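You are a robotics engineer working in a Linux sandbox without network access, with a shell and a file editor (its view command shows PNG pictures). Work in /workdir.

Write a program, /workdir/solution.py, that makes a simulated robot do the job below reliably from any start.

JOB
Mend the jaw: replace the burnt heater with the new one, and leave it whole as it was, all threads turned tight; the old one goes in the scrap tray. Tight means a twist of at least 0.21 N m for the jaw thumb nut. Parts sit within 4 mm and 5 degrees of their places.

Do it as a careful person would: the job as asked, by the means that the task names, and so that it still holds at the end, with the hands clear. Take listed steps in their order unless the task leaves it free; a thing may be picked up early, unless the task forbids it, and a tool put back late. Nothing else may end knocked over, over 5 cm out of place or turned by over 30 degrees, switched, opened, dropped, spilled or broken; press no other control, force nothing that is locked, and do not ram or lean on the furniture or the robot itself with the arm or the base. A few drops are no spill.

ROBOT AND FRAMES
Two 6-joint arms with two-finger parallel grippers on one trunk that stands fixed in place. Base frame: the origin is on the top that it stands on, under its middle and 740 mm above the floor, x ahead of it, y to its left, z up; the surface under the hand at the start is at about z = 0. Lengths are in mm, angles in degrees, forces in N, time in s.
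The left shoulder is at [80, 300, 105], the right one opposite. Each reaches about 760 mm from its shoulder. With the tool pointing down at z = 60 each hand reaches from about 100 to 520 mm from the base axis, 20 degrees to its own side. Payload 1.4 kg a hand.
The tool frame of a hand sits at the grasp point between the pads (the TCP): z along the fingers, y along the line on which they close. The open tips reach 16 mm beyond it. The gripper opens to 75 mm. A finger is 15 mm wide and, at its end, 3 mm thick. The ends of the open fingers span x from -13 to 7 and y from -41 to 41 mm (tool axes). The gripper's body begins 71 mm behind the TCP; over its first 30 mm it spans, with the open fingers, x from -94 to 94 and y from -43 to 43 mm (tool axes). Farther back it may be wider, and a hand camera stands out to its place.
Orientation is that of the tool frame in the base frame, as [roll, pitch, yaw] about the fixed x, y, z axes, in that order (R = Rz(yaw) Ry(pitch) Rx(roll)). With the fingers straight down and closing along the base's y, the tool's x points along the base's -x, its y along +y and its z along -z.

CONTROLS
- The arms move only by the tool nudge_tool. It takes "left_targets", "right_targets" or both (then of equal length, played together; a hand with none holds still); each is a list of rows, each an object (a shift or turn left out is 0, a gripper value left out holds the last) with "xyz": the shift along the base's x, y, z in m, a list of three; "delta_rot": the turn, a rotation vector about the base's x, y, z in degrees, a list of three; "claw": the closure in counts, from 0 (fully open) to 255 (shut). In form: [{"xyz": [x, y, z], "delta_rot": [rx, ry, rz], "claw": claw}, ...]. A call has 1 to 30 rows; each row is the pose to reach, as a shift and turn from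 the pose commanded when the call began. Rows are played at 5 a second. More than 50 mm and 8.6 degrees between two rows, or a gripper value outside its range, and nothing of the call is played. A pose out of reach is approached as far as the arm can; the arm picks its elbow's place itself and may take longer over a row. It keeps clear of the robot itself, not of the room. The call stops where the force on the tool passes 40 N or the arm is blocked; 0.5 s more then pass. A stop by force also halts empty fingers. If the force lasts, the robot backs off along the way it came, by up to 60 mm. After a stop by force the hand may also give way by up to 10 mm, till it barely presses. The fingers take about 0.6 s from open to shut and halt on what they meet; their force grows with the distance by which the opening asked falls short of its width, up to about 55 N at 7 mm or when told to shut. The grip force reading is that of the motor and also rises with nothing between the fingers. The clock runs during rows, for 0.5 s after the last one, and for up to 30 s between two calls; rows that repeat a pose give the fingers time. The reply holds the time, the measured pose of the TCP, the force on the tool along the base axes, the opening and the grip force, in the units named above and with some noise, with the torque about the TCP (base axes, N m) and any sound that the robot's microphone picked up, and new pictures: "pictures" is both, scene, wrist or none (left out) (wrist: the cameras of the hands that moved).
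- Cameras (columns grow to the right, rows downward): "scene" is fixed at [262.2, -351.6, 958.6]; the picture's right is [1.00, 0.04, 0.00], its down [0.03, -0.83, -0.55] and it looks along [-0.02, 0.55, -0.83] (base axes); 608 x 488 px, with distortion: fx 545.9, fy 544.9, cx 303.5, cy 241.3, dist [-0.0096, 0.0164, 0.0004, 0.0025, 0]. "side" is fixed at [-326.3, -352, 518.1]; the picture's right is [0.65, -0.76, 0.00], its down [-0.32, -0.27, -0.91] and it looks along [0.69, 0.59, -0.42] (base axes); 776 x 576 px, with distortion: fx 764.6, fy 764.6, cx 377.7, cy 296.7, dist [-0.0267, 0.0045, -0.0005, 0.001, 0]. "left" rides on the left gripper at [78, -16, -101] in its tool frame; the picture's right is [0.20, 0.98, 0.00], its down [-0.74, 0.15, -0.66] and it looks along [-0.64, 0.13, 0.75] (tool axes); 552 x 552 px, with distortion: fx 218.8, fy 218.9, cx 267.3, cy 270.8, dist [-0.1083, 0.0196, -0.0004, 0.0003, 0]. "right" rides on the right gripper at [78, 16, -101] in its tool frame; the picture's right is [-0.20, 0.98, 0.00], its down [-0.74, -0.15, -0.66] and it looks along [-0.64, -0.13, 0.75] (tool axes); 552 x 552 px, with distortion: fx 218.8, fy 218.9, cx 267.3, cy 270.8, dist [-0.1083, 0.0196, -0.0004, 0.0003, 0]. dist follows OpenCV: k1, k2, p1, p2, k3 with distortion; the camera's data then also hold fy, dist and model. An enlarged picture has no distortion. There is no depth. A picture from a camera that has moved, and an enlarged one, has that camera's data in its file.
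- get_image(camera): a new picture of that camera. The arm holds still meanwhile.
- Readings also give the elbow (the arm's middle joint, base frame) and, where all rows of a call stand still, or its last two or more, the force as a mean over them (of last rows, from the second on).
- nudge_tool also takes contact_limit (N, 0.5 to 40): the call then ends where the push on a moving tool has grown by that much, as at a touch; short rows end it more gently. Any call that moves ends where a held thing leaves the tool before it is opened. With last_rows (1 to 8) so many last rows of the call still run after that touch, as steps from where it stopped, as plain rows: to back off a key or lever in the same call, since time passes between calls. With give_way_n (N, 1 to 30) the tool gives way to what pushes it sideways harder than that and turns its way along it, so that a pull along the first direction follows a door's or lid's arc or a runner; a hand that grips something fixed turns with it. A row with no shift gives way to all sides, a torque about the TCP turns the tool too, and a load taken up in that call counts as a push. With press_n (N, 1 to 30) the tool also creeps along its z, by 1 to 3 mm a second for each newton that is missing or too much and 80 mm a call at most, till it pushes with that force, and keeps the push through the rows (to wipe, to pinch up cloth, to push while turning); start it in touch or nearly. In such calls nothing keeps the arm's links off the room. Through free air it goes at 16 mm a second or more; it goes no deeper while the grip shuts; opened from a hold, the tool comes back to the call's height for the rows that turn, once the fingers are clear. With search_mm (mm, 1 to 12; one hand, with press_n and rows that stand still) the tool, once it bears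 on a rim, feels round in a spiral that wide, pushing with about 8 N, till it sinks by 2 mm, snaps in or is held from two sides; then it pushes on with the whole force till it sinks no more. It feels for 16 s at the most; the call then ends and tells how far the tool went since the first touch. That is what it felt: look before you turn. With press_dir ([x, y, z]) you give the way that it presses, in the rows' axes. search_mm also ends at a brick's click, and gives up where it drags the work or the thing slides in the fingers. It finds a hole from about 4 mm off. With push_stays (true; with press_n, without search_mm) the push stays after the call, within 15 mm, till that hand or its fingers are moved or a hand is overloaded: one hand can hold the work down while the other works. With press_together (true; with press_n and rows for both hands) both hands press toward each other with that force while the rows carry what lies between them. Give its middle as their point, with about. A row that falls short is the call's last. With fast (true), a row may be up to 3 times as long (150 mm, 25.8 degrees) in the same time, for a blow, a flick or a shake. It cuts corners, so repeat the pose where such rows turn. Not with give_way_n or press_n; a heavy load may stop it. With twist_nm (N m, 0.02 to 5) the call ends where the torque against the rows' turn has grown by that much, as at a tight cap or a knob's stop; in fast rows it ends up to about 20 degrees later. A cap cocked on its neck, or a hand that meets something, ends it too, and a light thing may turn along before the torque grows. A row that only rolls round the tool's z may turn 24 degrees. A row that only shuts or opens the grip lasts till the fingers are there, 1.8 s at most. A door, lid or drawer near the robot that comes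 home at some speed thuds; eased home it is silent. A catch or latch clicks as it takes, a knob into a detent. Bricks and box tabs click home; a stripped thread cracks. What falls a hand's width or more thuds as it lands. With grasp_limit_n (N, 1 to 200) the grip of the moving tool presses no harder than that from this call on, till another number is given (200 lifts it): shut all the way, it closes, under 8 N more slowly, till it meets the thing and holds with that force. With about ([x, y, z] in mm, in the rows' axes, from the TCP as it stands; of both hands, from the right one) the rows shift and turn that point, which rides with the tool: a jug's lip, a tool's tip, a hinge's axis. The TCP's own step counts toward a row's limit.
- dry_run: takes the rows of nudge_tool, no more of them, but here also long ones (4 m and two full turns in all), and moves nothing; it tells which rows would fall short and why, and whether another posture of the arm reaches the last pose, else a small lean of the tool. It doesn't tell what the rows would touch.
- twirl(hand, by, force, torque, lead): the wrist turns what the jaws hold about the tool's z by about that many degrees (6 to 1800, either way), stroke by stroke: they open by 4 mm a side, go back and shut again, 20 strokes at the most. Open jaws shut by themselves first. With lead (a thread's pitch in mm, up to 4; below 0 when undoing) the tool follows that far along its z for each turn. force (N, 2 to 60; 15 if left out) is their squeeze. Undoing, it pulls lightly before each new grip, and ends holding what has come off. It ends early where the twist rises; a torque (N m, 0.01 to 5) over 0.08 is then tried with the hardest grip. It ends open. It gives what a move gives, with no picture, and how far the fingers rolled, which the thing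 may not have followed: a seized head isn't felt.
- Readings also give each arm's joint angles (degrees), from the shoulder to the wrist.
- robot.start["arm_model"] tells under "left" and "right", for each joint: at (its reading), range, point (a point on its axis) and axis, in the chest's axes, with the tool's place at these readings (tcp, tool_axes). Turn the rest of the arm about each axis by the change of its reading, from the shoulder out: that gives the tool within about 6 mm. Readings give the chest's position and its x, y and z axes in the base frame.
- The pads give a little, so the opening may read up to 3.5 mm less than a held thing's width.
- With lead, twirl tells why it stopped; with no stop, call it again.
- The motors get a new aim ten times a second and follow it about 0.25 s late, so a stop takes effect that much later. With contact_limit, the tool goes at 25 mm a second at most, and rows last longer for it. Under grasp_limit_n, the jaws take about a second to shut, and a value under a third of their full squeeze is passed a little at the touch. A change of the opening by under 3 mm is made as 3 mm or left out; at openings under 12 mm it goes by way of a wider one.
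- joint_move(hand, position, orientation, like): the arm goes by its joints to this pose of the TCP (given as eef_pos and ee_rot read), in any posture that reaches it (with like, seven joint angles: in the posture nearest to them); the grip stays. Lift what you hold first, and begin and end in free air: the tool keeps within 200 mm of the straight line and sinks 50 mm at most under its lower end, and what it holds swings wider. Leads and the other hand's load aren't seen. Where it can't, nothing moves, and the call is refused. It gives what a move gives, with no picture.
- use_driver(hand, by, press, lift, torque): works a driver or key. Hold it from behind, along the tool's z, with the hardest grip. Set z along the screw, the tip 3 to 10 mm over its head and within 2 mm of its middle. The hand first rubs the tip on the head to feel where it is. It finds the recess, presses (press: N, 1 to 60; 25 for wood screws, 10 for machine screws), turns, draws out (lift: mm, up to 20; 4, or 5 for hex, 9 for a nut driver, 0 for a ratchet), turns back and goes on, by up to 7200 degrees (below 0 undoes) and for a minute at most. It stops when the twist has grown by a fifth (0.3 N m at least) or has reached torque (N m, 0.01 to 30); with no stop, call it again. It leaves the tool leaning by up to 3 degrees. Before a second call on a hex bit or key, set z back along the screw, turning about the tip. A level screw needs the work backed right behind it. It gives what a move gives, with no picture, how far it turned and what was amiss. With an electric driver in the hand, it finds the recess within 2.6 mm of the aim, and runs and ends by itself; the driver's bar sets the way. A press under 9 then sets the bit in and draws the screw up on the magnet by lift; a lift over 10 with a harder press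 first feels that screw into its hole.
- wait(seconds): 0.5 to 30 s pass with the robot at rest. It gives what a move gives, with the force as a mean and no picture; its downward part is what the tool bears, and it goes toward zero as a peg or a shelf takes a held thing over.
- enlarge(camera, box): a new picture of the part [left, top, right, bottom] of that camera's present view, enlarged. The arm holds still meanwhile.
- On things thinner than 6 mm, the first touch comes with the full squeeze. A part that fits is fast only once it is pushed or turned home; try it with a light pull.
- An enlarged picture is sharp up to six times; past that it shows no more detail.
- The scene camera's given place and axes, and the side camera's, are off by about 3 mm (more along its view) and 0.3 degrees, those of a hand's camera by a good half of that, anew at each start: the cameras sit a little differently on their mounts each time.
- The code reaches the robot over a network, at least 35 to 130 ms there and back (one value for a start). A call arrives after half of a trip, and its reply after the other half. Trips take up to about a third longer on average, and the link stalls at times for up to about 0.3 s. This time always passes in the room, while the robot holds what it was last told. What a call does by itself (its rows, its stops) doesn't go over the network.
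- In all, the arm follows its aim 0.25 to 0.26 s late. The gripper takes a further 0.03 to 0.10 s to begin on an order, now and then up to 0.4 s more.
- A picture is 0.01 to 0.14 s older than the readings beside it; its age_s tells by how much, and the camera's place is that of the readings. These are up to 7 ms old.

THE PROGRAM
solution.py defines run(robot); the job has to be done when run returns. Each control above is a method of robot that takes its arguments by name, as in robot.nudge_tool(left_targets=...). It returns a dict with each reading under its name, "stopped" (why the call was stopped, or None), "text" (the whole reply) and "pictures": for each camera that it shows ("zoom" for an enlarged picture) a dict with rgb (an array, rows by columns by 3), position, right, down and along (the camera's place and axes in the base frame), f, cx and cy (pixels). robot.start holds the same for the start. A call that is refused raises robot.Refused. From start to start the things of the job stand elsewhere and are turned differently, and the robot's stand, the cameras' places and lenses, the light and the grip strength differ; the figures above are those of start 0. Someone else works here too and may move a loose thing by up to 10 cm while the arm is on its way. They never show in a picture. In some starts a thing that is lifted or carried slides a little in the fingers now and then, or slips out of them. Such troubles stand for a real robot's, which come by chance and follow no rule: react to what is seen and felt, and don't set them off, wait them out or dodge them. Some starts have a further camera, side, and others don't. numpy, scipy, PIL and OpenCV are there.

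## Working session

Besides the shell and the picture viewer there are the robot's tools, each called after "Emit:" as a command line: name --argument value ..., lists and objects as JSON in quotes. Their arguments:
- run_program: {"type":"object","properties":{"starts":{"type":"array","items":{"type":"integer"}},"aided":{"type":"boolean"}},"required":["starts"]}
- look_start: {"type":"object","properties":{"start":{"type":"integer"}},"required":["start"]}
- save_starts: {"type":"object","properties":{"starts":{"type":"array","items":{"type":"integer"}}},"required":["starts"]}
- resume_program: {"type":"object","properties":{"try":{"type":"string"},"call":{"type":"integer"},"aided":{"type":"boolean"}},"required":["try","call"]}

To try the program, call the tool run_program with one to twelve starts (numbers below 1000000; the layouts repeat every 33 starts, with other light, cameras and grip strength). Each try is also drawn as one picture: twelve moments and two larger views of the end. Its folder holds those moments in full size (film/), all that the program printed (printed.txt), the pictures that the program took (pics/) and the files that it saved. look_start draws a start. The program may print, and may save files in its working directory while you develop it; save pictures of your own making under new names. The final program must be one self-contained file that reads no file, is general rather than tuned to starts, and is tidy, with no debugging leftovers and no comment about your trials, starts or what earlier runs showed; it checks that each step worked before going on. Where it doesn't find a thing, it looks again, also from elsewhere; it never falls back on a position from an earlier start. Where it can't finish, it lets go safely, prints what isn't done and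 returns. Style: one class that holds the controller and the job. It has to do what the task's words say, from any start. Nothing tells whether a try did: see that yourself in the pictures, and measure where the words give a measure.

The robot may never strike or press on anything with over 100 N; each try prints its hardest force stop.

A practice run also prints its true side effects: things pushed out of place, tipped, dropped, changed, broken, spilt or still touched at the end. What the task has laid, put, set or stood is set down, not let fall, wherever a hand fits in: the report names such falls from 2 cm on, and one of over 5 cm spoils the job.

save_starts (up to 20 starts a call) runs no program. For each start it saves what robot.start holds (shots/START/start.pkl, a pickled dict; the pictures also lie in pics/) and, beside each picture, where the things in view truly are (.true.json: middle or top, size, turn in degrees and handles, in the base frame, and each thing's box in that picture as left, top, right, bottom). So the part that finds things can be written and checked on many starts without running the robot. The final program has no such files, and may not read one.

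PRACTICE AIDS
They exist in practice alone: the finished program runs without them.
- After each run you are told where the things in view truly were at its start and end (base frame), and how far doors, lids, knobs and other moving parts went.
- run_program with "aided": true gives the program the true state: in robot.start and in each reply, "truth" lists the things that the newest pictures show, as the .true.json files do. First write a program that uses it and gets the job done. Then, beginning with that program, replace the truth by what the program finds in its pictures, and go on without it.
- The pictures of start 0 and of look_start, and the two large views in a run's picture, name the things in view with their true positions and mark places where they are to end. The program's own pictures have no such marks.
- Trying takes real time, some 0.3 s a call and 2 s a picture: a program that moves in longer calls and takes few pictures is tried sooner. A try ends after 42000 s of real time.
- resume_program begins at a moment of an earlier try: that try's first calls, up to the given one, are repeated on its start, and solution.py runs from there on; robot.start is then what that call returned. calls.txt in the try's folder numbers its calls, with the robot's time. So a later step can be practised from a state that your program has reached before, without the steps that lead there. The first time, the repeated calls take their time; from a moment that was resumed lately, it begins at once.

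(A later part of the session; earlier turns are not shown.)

```bash
cd /workdir && cat src/6_job.py
```

```text
# ------------------------------------------------------------------------------------------------ the job

HANDS = ('left', 'right')
STROKE = 210  # how far the wrist turns a nut in one grip
LOOSE = 7  # how high over its seat a nut stands on the tip of its stud
TIGHT = 0.3  # the twist in N m that counts as tight, with room for the wrist's own friction


def grasps(points, yaws, leans, rolls=(0,), per_lean=1 / 8):
    """Poses of the hand in a part's axes, each with a cost for tilting and for being off the first point and yaw."""
    return [(math.dist(point, points[0]) / 8 + abs(lean) * per_lean + abs(roll) / 3 + (yaw != yaws[0]) / 2,
             pose(point, (roll, 0, 0)) @ hand_pose((0, 0, 0), yaw, lean))
            for point, yaw, lean, roll in itertools.product(points, yaws, leans, rolls)]


# How a loose part is handled: its width, the opening of the fingers, their squeeze, how far it may shift and turn
# between them, the grasps to choose from, and the costs of the yaws at which it is set down in front of the jaw.
Grip = namedtuple('Grip', 'width opening squeeze play grasps yaws')
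NUT_GRIP = Grip(27.4, 42, 55, (12, 12, 12, 2, 2, 0.01),
                grasps([(0, 0, 21)], range(0, 360, 30), range(-162, 181, 18), per_lean=0.5), {0: 0})
HEATER_GRIP = Grip(12.2, 28, 50, (12, 0.3, 0.03, 0.01, 0.3, 0.2),
                   grasps(lattice(sorted(range(-46, 60, 15), key=abs), (0,), 0), (0, 180), (0, 10, 20, 30, -20)),
                   {0: 0, 70: 7, -70: 7, 180: 15})
BAR_GRIP = Grip(13.5, 34, 50, (12, 0.3, 3, 0.1, 2, 0.2),
                grasps([(0, 0, 22.5)], (180, 0), (0, 10, 20, 30, -20), (0, 12, -12, 24, -24)),
                {90: 0, -90: 0, 0: 8, 180: 8})
GRIPS = {'bar': BAR_GRIP, 'burnt heater': HEATER_GRIP, 'new heater': HEATER_GRIP, **dict.fromkeys(STUDS, NUT_GRIP)}

# the tilts at which a nut may be let go on the table, each with the tilt at which it then comes to rest
NUT_TILTS = {0: 0, ON_SIDE: ON_SIDE, -ON_SIDE: -ON_SIDE, 108: ON_SIDE, -108: -ON_SIDE, 180: 180}


class JawMender:
    """Controls the arm and does the job. A step that has to be begun anew raises InterruptedError."""

    def __init__(self, robot):
        self.robot, self.readings = robot, robot.start
        self.lenses = {name: picture_of(data, camera_of(data)) for name, data in robot.start['pictures'].items()}
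        self.mounts = {hand: inv(reading_of(robot.start, hand)) @ self.lenses[hand].pose for hand in HANDS}
        self.mishaps = InterruptedError, robot.Refused
        self.hand = self.arm = self.reading = None
        self.eye = np.eye(4)
        self.errors, self.doubt = np.zeros(len(ERROR_SPREAD)), np.diag(ERROR_SPREAD ** 2)
        self.places = {'robot': np.eye(4)}
        self.leads = {}  # for a part that is sought: where it was lost, and then the sightings that led to nothing
        self.held = self.in_hand = None
        self.tries, self.dice = 0, np.random.default_rng(0)

    # ---------------------------------------------------------------- where the hand is

    def note(self, readings):
        self.readings, self.reading = readings, reading_of(readings, self.hand)

    def opening(self):
        return self.readings[f'{self.hand}_gripper_width']

    def terms(self):
        return error_terms(self.arm, np.array(self.readings[f'{self.hand}_joint angles'])[self.arm.used])

    def tool(self):
        """The true pose of the hand, as far as it is known."""
        return stepped(self.reading, self.terms() @ self.errors)

    def aim(self, target):
        """The reading at which the hand truly is at the target, and the joints' margin there."""
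        reading = stepped(target, -self.terms() @ self.errors)
        angles, margin = inverse(self.arm, reading)
        return stepped(target, -error_terms(self.arm, angles) @ self.errors), margin

    def doubt_at(self, T):
        """By about how many mm the hand's place may be misjudged at this pose; it is best known near the jaw."""
        terms = error_terms(self.arm, inverse(self.arm, T)[0])[:3, :-6]
        away = norm((T - self.places.get('jaw', T))[:2, 3])
        return math.sqrt(np.trace(terms @ self.doubt[:-6, :-6] @ terms.T)) + max(away - 150, 0) / 25

    def place_of(self, name):
        return self.tool() @ self.in_hand if name == self.held else self.places[name]

    def shape_of(self, name):
        return placed(KINDS[name].shape, self.place_of(name))

    def things(self, *but):
        """All that stands about, as one shape."""
        return union(*(self.shape_of(name) for name in self.places if name not in but))

    def body(self):
        """The hand with what it holds, in the tool's axes."""
        load = placed(KINDS[self.held].shape, self.in_hand) if self.held else NOTHING
        return union(hand_shape(self.opening()), CAMERA, load)

    # ---------------------------------------------------------------- moving

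    def send(self, steps, claw=None, **options):
        """Plays shifts and turns counted from the present pose; tells whether the call was stopped."""
        rows = [{'xyz': list(step[:3] / 1000), 'delta_rot': list(step[3:])} for step in steps]
        if claw is not None:
            rows[0]['claw'] = round(255 * (1 - claw / 75))
        self.note(self.robot.nudge_tool(**{f'{self.hand}_targets': rows}, **options))
        if self.held and claw is None and self.opening() < GRIPS[self.held].width - 6:
            name, last, self.held = self.held, self.place_of(self.held), None
            seat = self.seat_near(name, last, 7)
            self.places[name] = levelled(last, KINDS[name].ways[0][2, 3]) if seat is None else seat
            raise InterruptedError(f'the {name} slipped from the fingers')
        return bool(self.readings['stopped'])

    def follow(self, waypoints, mm=30, **options):
        """Moves through true poses in rows of so many mm; tells whether the arm was stopped on the way."""
        waypoints = [self.tool(), *waypoints]
        path = [T for ends in zip(waypoints, waypoints[1:]) for T in between(self.arm, *ends, mm, 7.5)]
        for first in range(0, len(path), 27):
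            rows = between(self.arm, self.tool(), path[first], 30, 7.6) + path[first + 1:first + 27]
            stopped = self.send([gap(self.reading, self.aim(T)[0]) for T in rows], **options)
            if stopped or norm(gap(self.tool(), rows[-1])[:3]) > 30:
                return True
        return False

    def settle(self, target, within=0.9):
        """Moves straight to a pose nearby and takes out what the soft joints leave over."""
        for _ in range(3):
            if norm(gap(self.tool(), target)) < within:
                break
            if self.follow([target], mm=12):
                raise InterruptedError('the hand met something')

    def leant(self, T):
        """This pose, with the fingers leaning by as much as the wrist needs to get there."""
        reading, margin = self.aim(T)
        return T if margin > 4 else stepped(within_limits(self.arm, reading, 4), gap(reading, T))

    def off_robot(self, T):
        """This pose, moved ahead as far as the hand needs to be well clear of the robot's own body."""
        body = self.body()
        while clearance(placed(body, self.leant(T)), ROBOT_BODY) < 30:
            T = pose((8, 0, 0)) @ T
        return T

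    def clear_height(self, T, body, things):
        """How high the hand has to be over this pose for it and its load to have room."""
        room = (8 if self.held else 13) + min(1.5 * self.doubt_at(T), 20)
        for _ in range(16):
            shape = placed(body, self.leant(T))
            missing = room - min(clearance(shape, things, room), shape.edges[:, 2].min())
            if missing < 1:
                break
            T = raised(T, min(missing + 1, 10))
        return T[2, 3]

    def way_to(self, target):
        """A way to a pose that is clear of the things. A load is carried no higher than it has to be."""
        start, body, things = self.tool(), self.body(), self.things('leaflet', 'robot')
        level = (min if self.held else max)(start[2, 3], target[2, 3])
        line = between(self.arm, start, target, 12 if self.held else 25, 12)
        way = [raised(T, level - T[2, 3]) for T in (start, *line)]
        way[1:-1] = map(self.off_robot, way[1:-1])
        heights = [self.clear_height(T, body, things) for T in way]
        heights[0], heights[-1] = max(heights[0], start[2, 3]), max(heights[-1], target[2, 3])
        return [self.leant(raised(T, height - T[2, 3])) for T, height in zip(way, maximum_filter1d(heights, 3))]

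    def travel(self, target):
        """Goes to a pose, slowly with a load. Where the arm falls short of a row, the way is laid anew."""
        for _ in range(3):
            if not self.follow([*self.way_to(target), target], 8 if self.held else 30):
                return self.settle(target, within=2)
            if self.readings['stopped']:
                break
        raise InterruptedError('the arm was stopped on its way')

    def rise(self, by):
        self.follow([self.leant(backed(self.tool(), by))], mm=6)

    def lower(self, target, beyond):
        """Feels its way down to a pose and so much beyond it; tells how far above the pose it came to rest."""
        limit = 6
        for _ in range(3):
            stopped = self.follow([raised(target, -beyond)], mm=2, contact_limit=limit)
            short = self.tool()[2, 3] - target[2, 3]
            if short < (2.5 if stopped else 1.5) or (stopped and limit > 6):
                break
            limit = 10 if stopped else limit
        return short

    def roll(self, by, rise=0, rate=22, **options):
        """Turns the hand about the upright through its fingers; tells whether it was stopped."""
        start, axis = self.tool(), -self.reading[:3, 2]
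        origin = self.aim(start)[0]
        for count in range(math.ceil(abs(by) / rate), 31):
            steps = np.outer(np.arange(count + 1) / count, (0, 0, rise, 0, 0, by))
            shifts = np.array([gap(origin, self.aim(stepped(start, step))[0])[:3] for step in steps])
            if np.linalg.norm(np.diff(shifts, axis=0), axis=1).max() < 1.9:  # more, and a row is not a pure roll
                break
        return self.send(np.c_[shifts, np.outer(steps[:, 5], axis)][1:], **options)

    def open(self, width):
        if self.held:
            self.places[self.held], self.held = self.place_of(self.held), None
        self.send([np.zeros(6)], claw=width)

    def shut(self, name, squeeze=None):
        """Shuts the fingers on a part and checks by their opening that they have it."""
        grip = GRIPS[name]
        self.send([np.zeros(6)], claw=0, grasp_limit_n=squeeze or grip.squeeze)
        if abs(self.opening() - grip.width) > 3:
            raise InterruptedError(f'the fingers missed the {name}')
        self.leads.pop(name, None)
        self.held, self.in_hand = name, centred(inv(self.tool()) @ self.places.pop(name))

    # ---------------------------------------------------------------- looking

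    def hand_camera(self):
        return self.tool() @ self.eye @ self.mounts[self.hand]

    def shoot(self, camera, part=None):
        if camera == self.hand:
            self.note(self.robot.wait(seconds=0.5))
        reply = self.robot.enlarge(camera=camera, box=part) if part else self.robot.get_image(camera=camera)
        data = reply['pictures']['zoom' if part else camera]
        return picture_of(data, self.hand_camera() if camera == self.hand else camera_of(data))

    def zoom(self, camera, shape, T, slack):
        """An enlarged picture of a shape, or None where it would be out of view."""
        lens = self.lenses[camera]
        if camera == self.hand:
            lens.pose = self.hand_camera()
        part = zoom_box(lens, shape, T, slack)
        return part and self.shoot(camera, part)

    def in_the_way(self, *but):
        """All that may hide the named things from a camera."""
        if not self.hand:
            return self.things(*but)
        load = NOTHING if self.held in (None, *but) else self.shape_of(self.held)
        return union(self.things(*but), placed(hand_shape(self.opening()), self.tool()), load)

    def calibrate_eye(self):
        """Measures where the hand's camera truly sits, from where it sees the open fingers."""
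        fingers = hand_shape(self.opening())
        picture = self.zoom(self.hand, edges_of(fingers), self.tool(), 6)
        fit = fit_shape(picture, fingers, self.tool(), 7, (5, 5, 5, 0.2, 0.2, 0.2))
        if fit.support > 0.6:
            self.eye = inv(fit.pose) @ self.tool() @ self.eye
        return fit.support > 0.6

    def take_fix(self, slack=6, parts=('bar',)):
        """Learns from a picture of the jaw where the hand truly is; tells whether the jaw was made out."""
        jaw = self.places['jaw']
        parts = [name for name in parts if self.is_home(name)]
        landmark = union(JAW.shape, *(placed(KINDS[name].shape, inv(jaw) @ self.places[name]) for name in parts))
        picture = self.zoom(self.hand, landmark, jaw, slack + 4)
        if not picture:
            return False
        spread = np.r_[[slack] * 3, [1 + slack / 6] * 3]
        fit = fit_shape(picture, landmark, jaw, slack, spread, self.in_the_way('jaw', *parts))
        if fit.support < 0.5 or fit.length < 200:
            return False
        tool, terms = self.tool(), self.terms()
        lever = np.kron(np.eye(2), jaw[:3, :3])
        lever[:3, 3:] = np.radians(np.cross(jaw[:3, :3].T, tool[:3, 3] - apply(jaw, middle_of(landmark)))).T
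        noise = lever @ np.linalg.inv(fit.firm) @ lever.T + np.diag([0.1] * 3 + [0.04] * 3) ** 2
        seen = gap(tool, jaw @ inv(fit.pose) @ tool) + self.errors[-6:]
        self.errors[-6:] = self.doubt[-6:] = self.doubt[:, -6:] = 0
        self.doubt[-6:, -6:] = np.diag(ERROR_SPREAD[-6:] ** 2)
        gain = self.doubt @ terms.T @ np.linalg.inv(terms @ self.doubt @ terms.T + noise)
        self.errors += gain @ seen
        self.doubt -= gain @ terms @ self.doubt
        return True

    def measure(self, name, slack=5):
        """Measures a thing near the place where it is thought to be; tells whether it is there."""
        kind, place, others = KINDS[name], self.place_of(name), self.in_the_way(name)
        picture = self.zoom(self.hand, kind.shape, place, slack + 3)
        if not picture:
            return False
        if name == self.held:
            frame, spread = place, np.minimum(GRIPS[name].play, slack)
        else:
            tilt = 2 if kind is NUT else 0.2 + slant(place[:3, 2]) / 6
            depth = slack / 2 if place[2, 3] > 35 or kind is TRAY else (self.doubt_at(place) + tilt) / 2
            frame, spread = levelled(place, place[2, 3]), np.array([slack, slack, depth, tilt, tilt, 5])
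            if kind.shape is HEATER:  # it is round, and too thin for its depth to be seen
                spread[2:4] = 0.02
        fit = fit_lying(picture, kind.shape, frame, [inv(frame) @ place], slack, spread, others)
< truncated lines 282-495 >
...."""
        self.carry_over(goal, height)
        if self.lower(goal @ inv(self.in_hand), 15) > 15:
            self.rise(height)
            raise InterruptedError(f'the {self.held} did not go down')
        self.let_go()

    def free_places(self, name):
        """Other poses on the table in front of the jaw in which a part has room, each with its cost."""
        kind, jaw, here = KINDS[name], self.places['jaw'], self.place_of(name)
        things = union(self.things(name), placed(kind.shape, levelled(here)))
        if name in STUDS and self.is_home('bar'):
            things = union(things, placed(BAR.shape, jaw @ pose((0, -140, 0), 90 * UP)))
        places = []
        for yaw, cost in GRIPS[name].yaws.items():
            found = []
            for x, y in itertools.product(range(-240, 241, 30), range(-90, -200, -25)):
                place = jaw @ pose((x, y, 0), yaw * UP) @ kind.ways[0]
                room = clearance(placed(kind.shape, place), things, 35)
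                if room > 22 and norm((place[:3, 3] - self.arm.points[0])[:2]) > 150:
                    found.append((cost + norm((place - here)[:2, 3]) / 25 + (35 - room) / 10, place))
            places += sorted(found, key=itemgetter(0))[:30 // len(GRIPS[name].yaws)]
        return places

    def nut_goals(self, name, places):
        """How the held nut is set down: upright if it can be, else so that it can be taken more squarely next time."""
        def cost_of(option):
            goal, fallen, least = option
            cost = self.choose_goal(name, inv(self.in_hand), [(0, goal)])[0]
            return cost + (self.cost_of_taking(name, fallen) - least if cost < math.inf else 0)

        options = []
        for tilt, final in NUT_TILTS.items():
            way, fallen = grounded(NUT_SHAPE, (0, tilt, 0)), grounded(NUT_SHAPE, (0, final, 0))
            least = max(abs(final) - 37, 0) / 2  # the lean that the next grasp is bound to have costs this much
            for (cost, place), yaw in itertools.product(places, range(0, 360, 30)):
                spot = pose(place[:3, 3], (outward(self.arm, place) + yaw) * UP)
                options.append((cost + least + abs(tilt - final) / 6, (spot @ way, spot @ fallen, least)))
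        best = cheapest(options, cost_of)[1]
        return [(0, best[0])] if best else []

    def park(self, name):
        """Sets a part down on the table."""
        goals = self.free_places(name)
        if name != self.held:
            self.pick(name, () if name in STUDS else goals)
        self.set_down(self.best_of(self.nut_goals(name, goals) if name in STUDS else goals), 20)

    def make_room(self, name):
        """Where the hand cannot get at a part, moves the others that lie loose beside it."""
        for other in ('bar', *STUDS):
            beside = other != name and clearance(self.shape_of(name), self.shape_of(other)) < 30
            if beside and not self.is_seated(other) and self.cost_of_taking(name, self.places[name]) == math.inf:
                self.persist(self.park, other)

    def fetch(self, name, goals=()):
        """Takes a part up squarely; one that lies askew is first set down on the table."""
        self.make_room(name)
        for _ in range(4):
            level = slant(self.places[name][:3, 2]) < 8
            self.pick(name, goals if level else ())
            if level and (name not in STUDS or slant(-self.in_hand[:3, 2]) < 8):
                return
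            self.park(name)
        raise InterruptedError(f'the {name} cannot be taken squarely')

    def facing(self, goal, yaw):
        """The goal of a held nut, turned about its axis so that the hand faces so far from straight outward."""
        now = heading(self.arm, self.tool()) - bearing(self.place_of(self.held)[:, 0])
        return pose(goal[:3, 3], (outward(self.arm, goal) + yaw - now) * UP)

    # ---------------------------------------------------------------- the threads

    def nut_height(self, name):
        return (self.place_of(name) - self.home(name))[2, 3]

    def over_nut(self, name, yaw):
        """The hand's pose on a nut that is on its stud, facing so far from straight outward."""
        home = self.home(name)
        return hand_pose(home[:3, 3] + (self.nut_height(name) + 19) * UP, outward(self.arm, home) + yaw)

    def straddle(self, name, yaw):
        """Puts the open fingers round a nut on its stud; tells how high over its seat the nut stands."""
        self.open(GRIPS[name].opening)
        if norm(gap(self.tool(), self.over_nut(name, yaw))[:3]) > 8:
            self.travel(self.leant(raised(self.over_nut(name, yaw), 32)))
            self.take_fix(10)
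            self.settle(raised(self.over_nut(name, yaw), 20), within=1.5)
        else:
            if self.doubt_at(self.tool()) > 0.6:
                self.take_fix()
            self.roll(heading(self.arm, self.over_nut(name, yaw)) - heading(self.arm, self.tool()))
        self.settle(self.over_nut(name, yaw), within=1.8)
        self.take_fix()
        if not self.measure(name) or not self.is_seated(name):
            raise InterruptedError(f'the {name} is not on its stud')
        self.places[name] = raised(self.home(name), self.nut_height(name))
        return self.nut_height(name)

    def unscrew(self, name):
        """Turns a nut until a light pull lifts it off its stud; ends holding it."""
        for _ in range(25):
            height = self.straddle(name, -STROKE / 2)
            self.shut(name, None if height > 1 else 200)
            self.roll(STROKE, rise=PITCH * STROKE / 360)
            if height > LOOSE - 2:
                before = self.tool()
                self.follow([raised(before, 9)], mm=1.5, contact_limit=9)
                if self.measure(name, 8) and self.nut_height(name) > height + 5:
                    return
                self.follow([before])
        raise RuntimeError(f'the {name} does not come off')

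    def tighten(self, name):
        """Turns a nut that is nearly down until the pads slip on it; tells whether that took a twist to spare."""
        self.shut(name)
        self.roll(30 - STROKE, rise=-0.7, rate=9, twist_nm=0.2)
        twists = []
        for _ in range(6):
            self.roll(-4)
            twists.append(self.readings[f'{self.hand}_torque'][2])
            if len(twists) > 1 and not 0.12 < np.mean(twists[-2:]) < 0.55:
                break
        print(f'{name}: twist {np.mean(twists[-4:]):.2f} N m')
        return np.mean(twists[-4:]) > TIGHT

    # ---------------------------------------------------------------- the steps

    def use(self, hand):
        self.hand, self.arm = hand, arm_of(self.robot.start, hand)
        self.note(self.robot.wait(seconds=0.5))

    def survey(self):
        """Finds the jaw, takes the arm nearest to it, and finds the new heater and the tray."""
        for hand in HANDS:
            self.use(hand)
            start = self.tool()
            around = [hand_pose(start[:3, 3] + 110 * UP, yaw, 20) for yaw in (0, -50, 50)]
            found = self.find('jaw', CLOSED_JAW, (300, 0), 520, [None, *around], sure=0)
            if norm(gap(self.tool(), start)) > 5:
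                self.travel(start)
            if found:
                break
        else:
            raise RuntimeError('the jaw was not found')
        self.places['jaw'] = jaw = levelled(self.places['jaw'])
        self.places.update({name: self.home(name) for name in ('bar', 'burnt heater', *STUDS)})
        self.use(min(HANDS, key=lambda hand: norm(arm_of(self.robot.start, hand).points[0] - jaw[:3, 3])))
        calibrated = self.calibrate_eye()
        for lookout in self.lookouts(((0, -15, 0), (-40, -50, 30), (40, -50, -30))):
            self.travel(self.leant(raised(lookout, -20)))
            calibrated = calibrated or self.calibrate_eye()
            if calibrated and self.take_fix(30, parts=('bar', 'burnt heater', *STUDS)):
                break
        else:
            raise RuntimeError('the jaw cannot be made out from the hand')
        self.find_leaflet()
        self.find_big('rest', FULL_REST)
        self.places['new heater'] = self.places['rest'] @ ON_REST
        self.find_big('tray', TRAY)

    def take_off(self, name):
        """Takes a nut or the bar off the jaw and sets it down in front of it."""
        if name in STUDS and self.is_seated(name):
            self.unscrew(name)
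        if name == self.held or clearance(self.shape_of(name), placed(CLOSED_JAW.shape, self.places['jaw'])) < 8:
            self.park(name)

    def in_tray(self, name):
        ends = apply(inv(self.places['tray']) @ self.places[name], [(-55, 0, 0), (105, 0, 0)])
        return (np.abs(ends) < (106, 56, 28)).all()

    def tray_places(self):
        return [(0, self.places['tray'] @ pose(turn=yaw * UP) @ pose((-25, 0, 14.5))) for yaw in (0, 180)]

    def scrap(self, name):
        """Lays the heater in the tray. One that has slipped in may lean on the rim, so it is laid anew if it can be."""
        if self.tries:
            self.find_big('tray', TRAY)
        if self.tries > 3 and self.in_tray(name):
            return
        self.fetch(name, self.tray_places())
        if not self.measure(name, 12):
            raise InterruptedError(f'the {name} sits askew in the fingers')
        self.travel(self.leant(raised(self.best_of(self.tray_places()), 50) @ inv(self.in_hand)))
        if not self.measure('tray', 25):
            self.find_big('tray', TRAY)
        self.set_down(self.best_of(self.tray_places()), 39)
        self.measure('tray', 8)
        if not self.in_tray(name):
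            raise InterruptedError(f'the {name} does not lie in the tray')

    def stand_back(self):
        """Takes the hand to where it sees the jaw squarely from in front, with no finger in the way."""
        jaw = self.places['jaw']
        self.travel(self.leant(hand_pose(apply(jaw, (0, -40, 150)), bearing(jaw[:, 1]))))
        self.take_fix(parts=())

    def is_in_groove(self, name):
        """Whether the heater is in its place as seen from the side, where both of its ends show."""
        self.stand_back()
        return self.measure(name, 30) and self.is_home(name)

    def lay_in(self, name):
        """Lays the heater in the groove a little short of its end, and slides it home."""
        home = self.home(name)
        self.fetch(name, [(0, home)])
        self.insert(self.best_of([(0, home)]) @ pose((4.5, 0, 0)), 12)
        self.follow([pose(home[:3, :3] @ (-9, 0, 0.7)) @ self.tool()], mm=1.5, contact_limit=8)
        self.in_hand = inv(self.tool()) @ home
        self.let_go()
        if not (self.is_home(name, mm=2.5) and self.is_in_groove(name)):
            raise InterruptedError(f'the {name} does not lie in its groove')

    def close(self, name):
        """Lowers the bar over its studs onto the heater, which a mishap may have shifted."""
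        if self.tries:
            self.take_off(name)
            if not self.is_in_groove('new heater'):
                self.seek('new heater')
                self.persist(self.lay_in, 'new heater')
        self.fetch(name, [(0, self.home(name))])
        self.insert(self.best_of([(0, self.home(name))]), 27)
        self.in_hand = inv(self.tool()) @ self.home(name)
        self.let_go()
        if not self.is_home(name, mm=2.5):
            raise InterruptedError(f'the {name} does not sit on the jaw')
        self.places[name] = levelled(self.places[name], BAR_Z)

    def screw_on(self, name):
        """Starts a nut on its stud under a light push, runs it down with a light grip and tightens it."""
        if not self.is_seated(name):
            self.fetch(name)
            self.insert(self.facing(raised(self.home(name), LOOSE), STROKE / 2), 7)
            self.roll(-STROKE, rise=-3)
        heights = []
        for _ in range(25):
            heights.append(self.straddle(name, STROKE / 2))
            stalled = len(heights) > 4 and heights[-1] > heights[-5] - 1
            if heights[-1] < (2.5 if stalled else 1):
                if self.tighten(name):
                    return
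            elif stalled:
                self.unscrew(name)
                raise InterruptedError(f'the {name} does not run down its thread')
            else:
                self.shut(name, 20)
                self.roll(-STROKE, rise=-1.5)
        raise RuntimeError(f'the {name} does not get tight')

    def is_carrying(self):
        """Whether the hand holds a part that is clear of its seat in the jaw."""
        return self.held and norm(gap(self.home(self.held), self.place_of(self.held))[:3]) > LOOSE + 1

    def recover(self, name):
        """After a mishap, sets the part down if it is still carried, or else gets clear and finds it again."""
        if self.is_carrying():
            self.rise(12)
            self.measure(name, 12)
            self.park(name)
        else:
            self.open(GRIPS[name].opening)
            self.rise(25)
            self.seek(name)

    def persist(self, step, name):
        """Does a step with a part, and begins it anew after each mishap."""
        for self.tries in range(10):
            try:
                if self.tries:
                    self.recover(name)
                return step(name)
            except self.mishaps as mishap:
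                print(mishap)
        raise RuntimeError(f'too many mishaps with the {name}')

    def withdraw(self):
        self.open(NUT_GRIP.opening)
        self.rise(45)
        self.stand_back()
        for name in ('bar', *STUDS):
            if not self.measure(name) or not self.is_home(name, mm=4, degrees=6):
                raise RuntimeError(f'the {name} is not in its place')

    def give_up(self):
        """Sets down what is carried, in a free place or else right there, and takes the open hand away."""
        with contextlib.suppress(*self.mishaps):
            if self.is_carrying():
                self.park(self.held)
        with contextlib.suppress(*self.mishaps):
            if self.is_carrying():
                self.lower(raised(self.tool(), -self.place_of(self.held)[2, 3]), 15)
            self.open(max(self.opening(), NUT_GRIP.opening))
            self.rise(50)

    def mend(self):
        """Does the steps in their order; where one fails, it tells what is left undone."""
        steps = [*((self.take_off, name) for name in (*STUDS, 'bar')), (self.scrap, 'burnt heater'),
                 (self.lay_in, 'new heater'), (self.close, 'bar'), *((self.screw_on, name) for name in STUDS)]
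        try:
            self.survey()
            while steps:
                self.persist(*steps[0])
                del steps[0]
            self.withdraw()
            print('The jaw is mended.')
        except (RuntimeError, *self.mishaps) as reason:
            print(f'The jaw is not mended: {reason}.')
            for step, name in steps:
                print(f"Not done: {step.__name__.replace('_', ' ')} ({name})")
            self.give_up()


def run(robot):
    JawMender(robot).mend()
```

```bash
cd /workdir && sed -n 278,500p src/6_job.py
```

```text
            frame, spread = levelled(place, place[2, 3]), np.array([slack, slack, depth, tilt, tilt, 5])
            if kind.shape is HEATER:  # it is round, and too thin for its depth to be seen
                spread[2:4] = 0.02
        fit = fit_lying(picture, kind.shape, frame, [inv(frame) @ place], slack, spread, others)
        if not convincing(picture, kind, fit, others, 0.15):
            return False
        if name == self.held:
            self.in_hand = inv(self.tool()) @ fit.pose
        else:
            self.places[name] = on_table(picture, kind.shape, fit.pose) if kind is NUT else fit.pose
        return True

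    def sightings(self, name, kind, camera, middle, reach):
        """Poses of a thing, in whichever way it lies, that a camera shows round middle, each with how sure it is."""
        others, centre = self.in_the_way(name), middle_of(kind.shape)
        twins = [apply(T, centre) for other, T in self.places.items() if other != name and KINDS[other] is kind]
        vain = [apply(T, centre) for T in self.leads.get(name, [])[1:]]
        doubt = self.doubt_at(self.tool()) if camera == self.hand else 0
        highest = STUD_TOP + 3 if name in GRIPS else 0
        for score, place in scan(self.shoot(camera), kind, self.things(name, 'leaflet'), middle, reach, highest):
            picture = score > 0.25 and self.zoom(camera, placed(kind.shape, kind.ways[0]), place, 30)
            for guess in ([place, levelled(place)] if place[2, 3] else [place]) if picture else []:
                tilt = (1.5 if kind is NUT else 0.4) + doubt / 8 + min(guess[2, 3], 6)
                spread = 22, 22, 1 + doubt / 2 + guess[2, 3] / 8, tilt, tilt, 12
                fit = fit_lying(picture, kind.shape, guess, kind.ways, 22, spread, others)
                at, eye = apply(fit.pose, centre), picture.pose[:3, 3]
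                likely = at[0] > 0 and all(norm(np.cross(twin - at, eye - at)) > 18 * norm(eye - at) for twin in twins)
                if likely and fit.support > kind.faint + 0.07 and convincing(picture, kind, fit, others, 0.4):
                    doubts = (sum(math.dist(lead, at) < 20 for lead in vain) / 10 + slant(guess[:3, 2]) / 300
                              + (1 - in_sight(picture, kind.shape, fit.pose, others)) / 4)
                    yield fit.support - kind.faint + score / 3 - doubts, fit.pose

    def find(self, name, kind, middle, reach, lookouts, sure=0.43):
        """Looks for a thing from one look-out after another, ever less choosy; tells whether it was seen."""
        fixed, found = [camera for camera in self.lenses if camera not in HANDS], [(-math.inf, None)]
        for lookout in lookouts:
            if lookout is not None:
                self.travel(self.leant(lookout))
                if 'jaw' in self.places:
                    self.take_fix(12, parts=())
            for sighting in itertools.chain(*(self.sightings(name, kind, camera, middle, reach)
                                              for camera in (fixed if lookout is None else [self.hand, *fixed]))):
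                found.append(sighting)
                if sighting[0] > max(sure, 0.43):
                    break
            if max(found, key=itemgetter(0))[0] > sure:
                break
            sure -= 0.04
        if found[1:]:
            self.places[name] = max(found, key=itemgetter(0))[1]
        return bool(found[1:])

    def lookouts(self, spots):
        """Poses for the hand's camera over these places, given in the jaw's axes, each with a turn of the hand."""
        points = [(apply(self.places['jaw'], (x, y, 150)), yaw) for x, y, yaw in spots]
        return [self.off_robot(hand_pose(point, bearing(point - self.arm.points[0]) + yaw)) for point, yaw in points]

    def find_big(self, name, kind):
        spots = ((0, 0), (-120, 25), (120, -25), (-220, 60), (220, -60), (0, 90), (0, -90))
        if not self.find(name, kind, (300, 0), 520, [None, *self.lookouts((x, -90, yaw) for x, yaw in spots)]):
            raise RuntimeError(f'the {name} was not found')
        self.places[name] = levelled(self.places[name])

    def find_leaflet(self):
        """Takes the leaflet to stand where the table that shows behind the jaw ends."""
        picture, jaw, ys = self.shoot(self.hand), self.places['jaw'], np.arange(80, 220, 4)
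        pixels = project(picture, apply(jaw, lattice(range(-120, 121, 15), ys, 0))).reshape(-1, len(ys), 2)
        ends = (ys * (sample(colours_of(picture)['table'], pixels) > 0.5)).max(axis=1, initial=ys[0])
        self.places['leaflet'] = jaw @ pose((0, np.quantile(ends, 0.25), 0))

    def seek(self, name):
        """Finds a loose part again round the place where it was lost; later tries look farther, and from elsewhere."""
        self.leads.setdefault(name, []).append(self.places[name])
        last = self.leads[name][0]
        if self.tries % 3 and self.is_seated(name) and self.measure(name, 8):
            return
        x, y, _ = apply(inv(self.places['jaw']), last[:3, 3])
        spots = [(0, -20, 0), (0, -20, 70), (0, -20, -70), (-110, -60, 30), (110, -60, -30), (110, -110, -100),
                 (-110, -110, 100)]
        lookouts = self.lookouts((x + dx, np.clip(y + dy, -150, -20), yaw)
                                 for dx, dy, yaw in np.roll(spots, -(self.tries // 3), axis=0))
        if not self.find(name, KINDS[name], last[:3, 3], 320 if self.tries < 3 else 520, lookouts):
            raise RuntimeError(f'the {name} is lost')
        if name == 'bar' and self.places[name][:3, 0] @ last[:3, 0] < 0:  # it looks the same from both ends
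            self.places[name] = self.places[name] @ pose(turn=180 * UP)

    # ---------------------------------------------------------------- picking up and putting down

    def home(self, name):
        """The pose of a part in the whole jaw."""
        return self.places['jaw'] @ pose((*STUDS[name], NUT_Z) if name in STUDS
                                         else BAR_Z * UP if name == 'bar' else GROOVE_Z * UP)

    def is_home(self, name, mm=3, degrees=3):
        if name not in self.places:
            return False
        home, place = self.home(name), self.places[name]
        axis = 2 if name in STUDS else 0
        return norm(gap(home, place)[:3]) < mm and slant(home[:3, axis], place[:3, axis]) < degrees

    def seat_near(self, name, T, mm):
        """The seat of a part in the jaw or on the rest, if this pose is right over it; else None."""
        seats = self.home(name), self.places['rest'] @ ON_REST
        return next((seat for seat in seats if norm((seat - T)[:2, 3]) < mm), None)

    def is_seated(self, name):
        place = self.place_of(name)
        seat = self.seat_near(name, place, 4.5 if name in STUDS else 8)
        return name != self.held and seat is not None and -4 < (place - seat)[2, 3] < 11 and slant(place[:3, 2]) < 12

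    def awkwardness(self, name, T):
        """How tight it is for the arm and the open hand at this pose and a little above it; inf if it can't be done."""
        margin = min(self.aim(T)[1], self.aim(raised(T, 30))[1]) if slant(-T[:3, 2]) < 43 else 0
        if margin < 2:
            return math.inf
        hand = placed(union(hand_shape(GRIPS[name].opening), CAMERA), T)
        room, apart = clearance(hand, self.things(name), 15), clearance(hand, ROBOT_BODY, 40)
        scrape = max(0, -hand.edges[:, 2].min())
        if room < 0 or apart < 8 or scrape > 3:
            return math.inf
        whim = self.dice.uniform(0, 2 * self.tries)  # so that what has failed is tried another way
        return max(0, 15 - margin) / 2 + (15 - room) / 2 + (40 - apart) / 3 + 3 * scrape + 20 * abs(T[2, 1]) + whim

    def cost_of_taking(self, name, T):
        return cheapest(GRIPS[name].grasps, lambda grasp: self.awkwardness(name, T @ grasp))[0]

    def choose_goal(self, name, grasp, goals):
        """The cost and the pose of the goal that suits the arm best with a part in this grasp."""
        start = heading(self.arm, self.place_of(name) @ grasp)
        return cheapest(goals, lambda goal: self.awkwardness(name, goal @ grasp)
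                        + abs(heading(self.arm, goal @ grasp) - start) / 60)

    def choose_grasp(self, name, goals):
        """The grasp, in the part's axes, that suits its present place and, if possible, one of the goals."""
        def cost_of(grasp):
            cost = self.awkwardness(name, self.places[name] @ grasp)
            return cost + (min(self.choose_goal(name, grasp, goals)[0], 50) if goals and cost < math.inf else 0)

        grasp = cheapest(GRIPS[name].grasps, cost_of)[1]
        if grasp is None:
            raise InterruptedError(f'the {name} lies where the hand cannot take it')
        return grasp

    def best_of(self, goals):
        """The goal to which the held part is brought."""
        goal = self.choose_goal(self.held, inv(self.in_hand), goals)[1]
        if goal is None:
            raise InterruptedError(f'the {self.held} cannot be put down in this grasp')
        return goal

    def near_jaw(self, T, mm=90):
        return norm((T - self.places['jaw'])[:2, 3]) < mm

    def pick(self, name, goals=()):
        """Takes a part up, in a grasp that suits its goals."""
        grasp = self.choose_grasp(name, goals)
        self.open(GRIPS[name].opening)
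        self.travel(self.leant(backed(self.places[name] @ grasp, 40)))
        seated = self.is_seated(name)
        for slack, height in ((15, 18), (4, 12)):
            if self.near_jaw(self.tool()):
                self.take_fix()
            elif seated and self.measure('rest', slack + 8):
                self.places[name] = self.places['rest'] @ ON_REST
            if not self.measure(name, slack):
                raise InterruptedError(f'the {name} is not where it was')
            target = self.places[name] @ grasp
            self.settle(backed(target, height), within=1.2)
        if KINDS[name].shape is HEATER and not seated:  # its height has to be felt
            self.places[name] = raised(self.places[name], self.lower(raised(target, -2), 12))
            self.rise(2)
        elif self.lower(target, 0) > 8:
            raise InterruptedError(f'the fingers met something above the {name}')
        self.shut(name)
        self.rise(16)

    def hold_over(self, goal, height, within):
        """Brings the held part over its goal, by what the camera sees of both."""
        for _ in range(4):
            self.settle(raised(goal, height) @ inv(self.in_hand), within * 0.7)
            if self.near_jaw(self.tool()):
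                self.take_fix()
            if not self.measure(self.held):
                self.measure(self.held, 12)
            if norm(gap(self.place_of(self.held), raised(goal, height))[[0, 1, 5]]) < within:
                break

    def carry_over(self, goal, height):
        """Carries the held part over its goal. The bar crosses the jaw's edge lengthwise, so it cannot tip over it."""
        jaw, tool = self.places['jaw'], self.tool()
        if self.held == 'bar' and self.near_jaw(tool, 45) != self.near_jaw(goal, 45):
            turn = wrap(bearing(jaw[:, 1]) - bearing(tool[:, 1]) + 90)
            self.travel(stepped(tool, np.r_[jaw[:3, 3] + 114 * UP - tool[:3, 3], 0, 0, turn]))
        self.travel(self.leant(raised(goal, height) @ inv(self.in_hand)))
        self.hold_over(goal, height, 3)

    def insert(self, goal, height):
        """Lowers the held part into a close fit from so high above it, and checks by touch that it got there."""
        self.carry_over(goal, height + 12)
        for _ in range(2):
            self.hold_over(goal, height, 1.2)
            if self.lower(goal @ inv(self.in_hand), 4) < 3.5:
                return
            self.rise(6)
        raise InterruptedError(f'the {self.held} did not go down')

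    def let_go(self):
        """Opens the fingers, takes them off the part and looks where it lies."""
        name = self.held
        self.open(GRIPS[name].opening)
        self.rise(30)
        if self.near_jaw(self.tool()):
            self.take_fix(parts=())
        if not self.measure(name, 8):
            raise InterruptedError(f'the {name} is not where it was put')

    def set_down(self, goal, height):
        """Lowers the held part from so high above its goal till it is borne, and lets go."""
        self.carry_over(goal, height)
        if self.lower(goal @ inv(self.in_hand), 15) > 15:
            self.rise(height)
            raise InterruptedError(f'the {self.held} did not go down')
        self.let_go()
```

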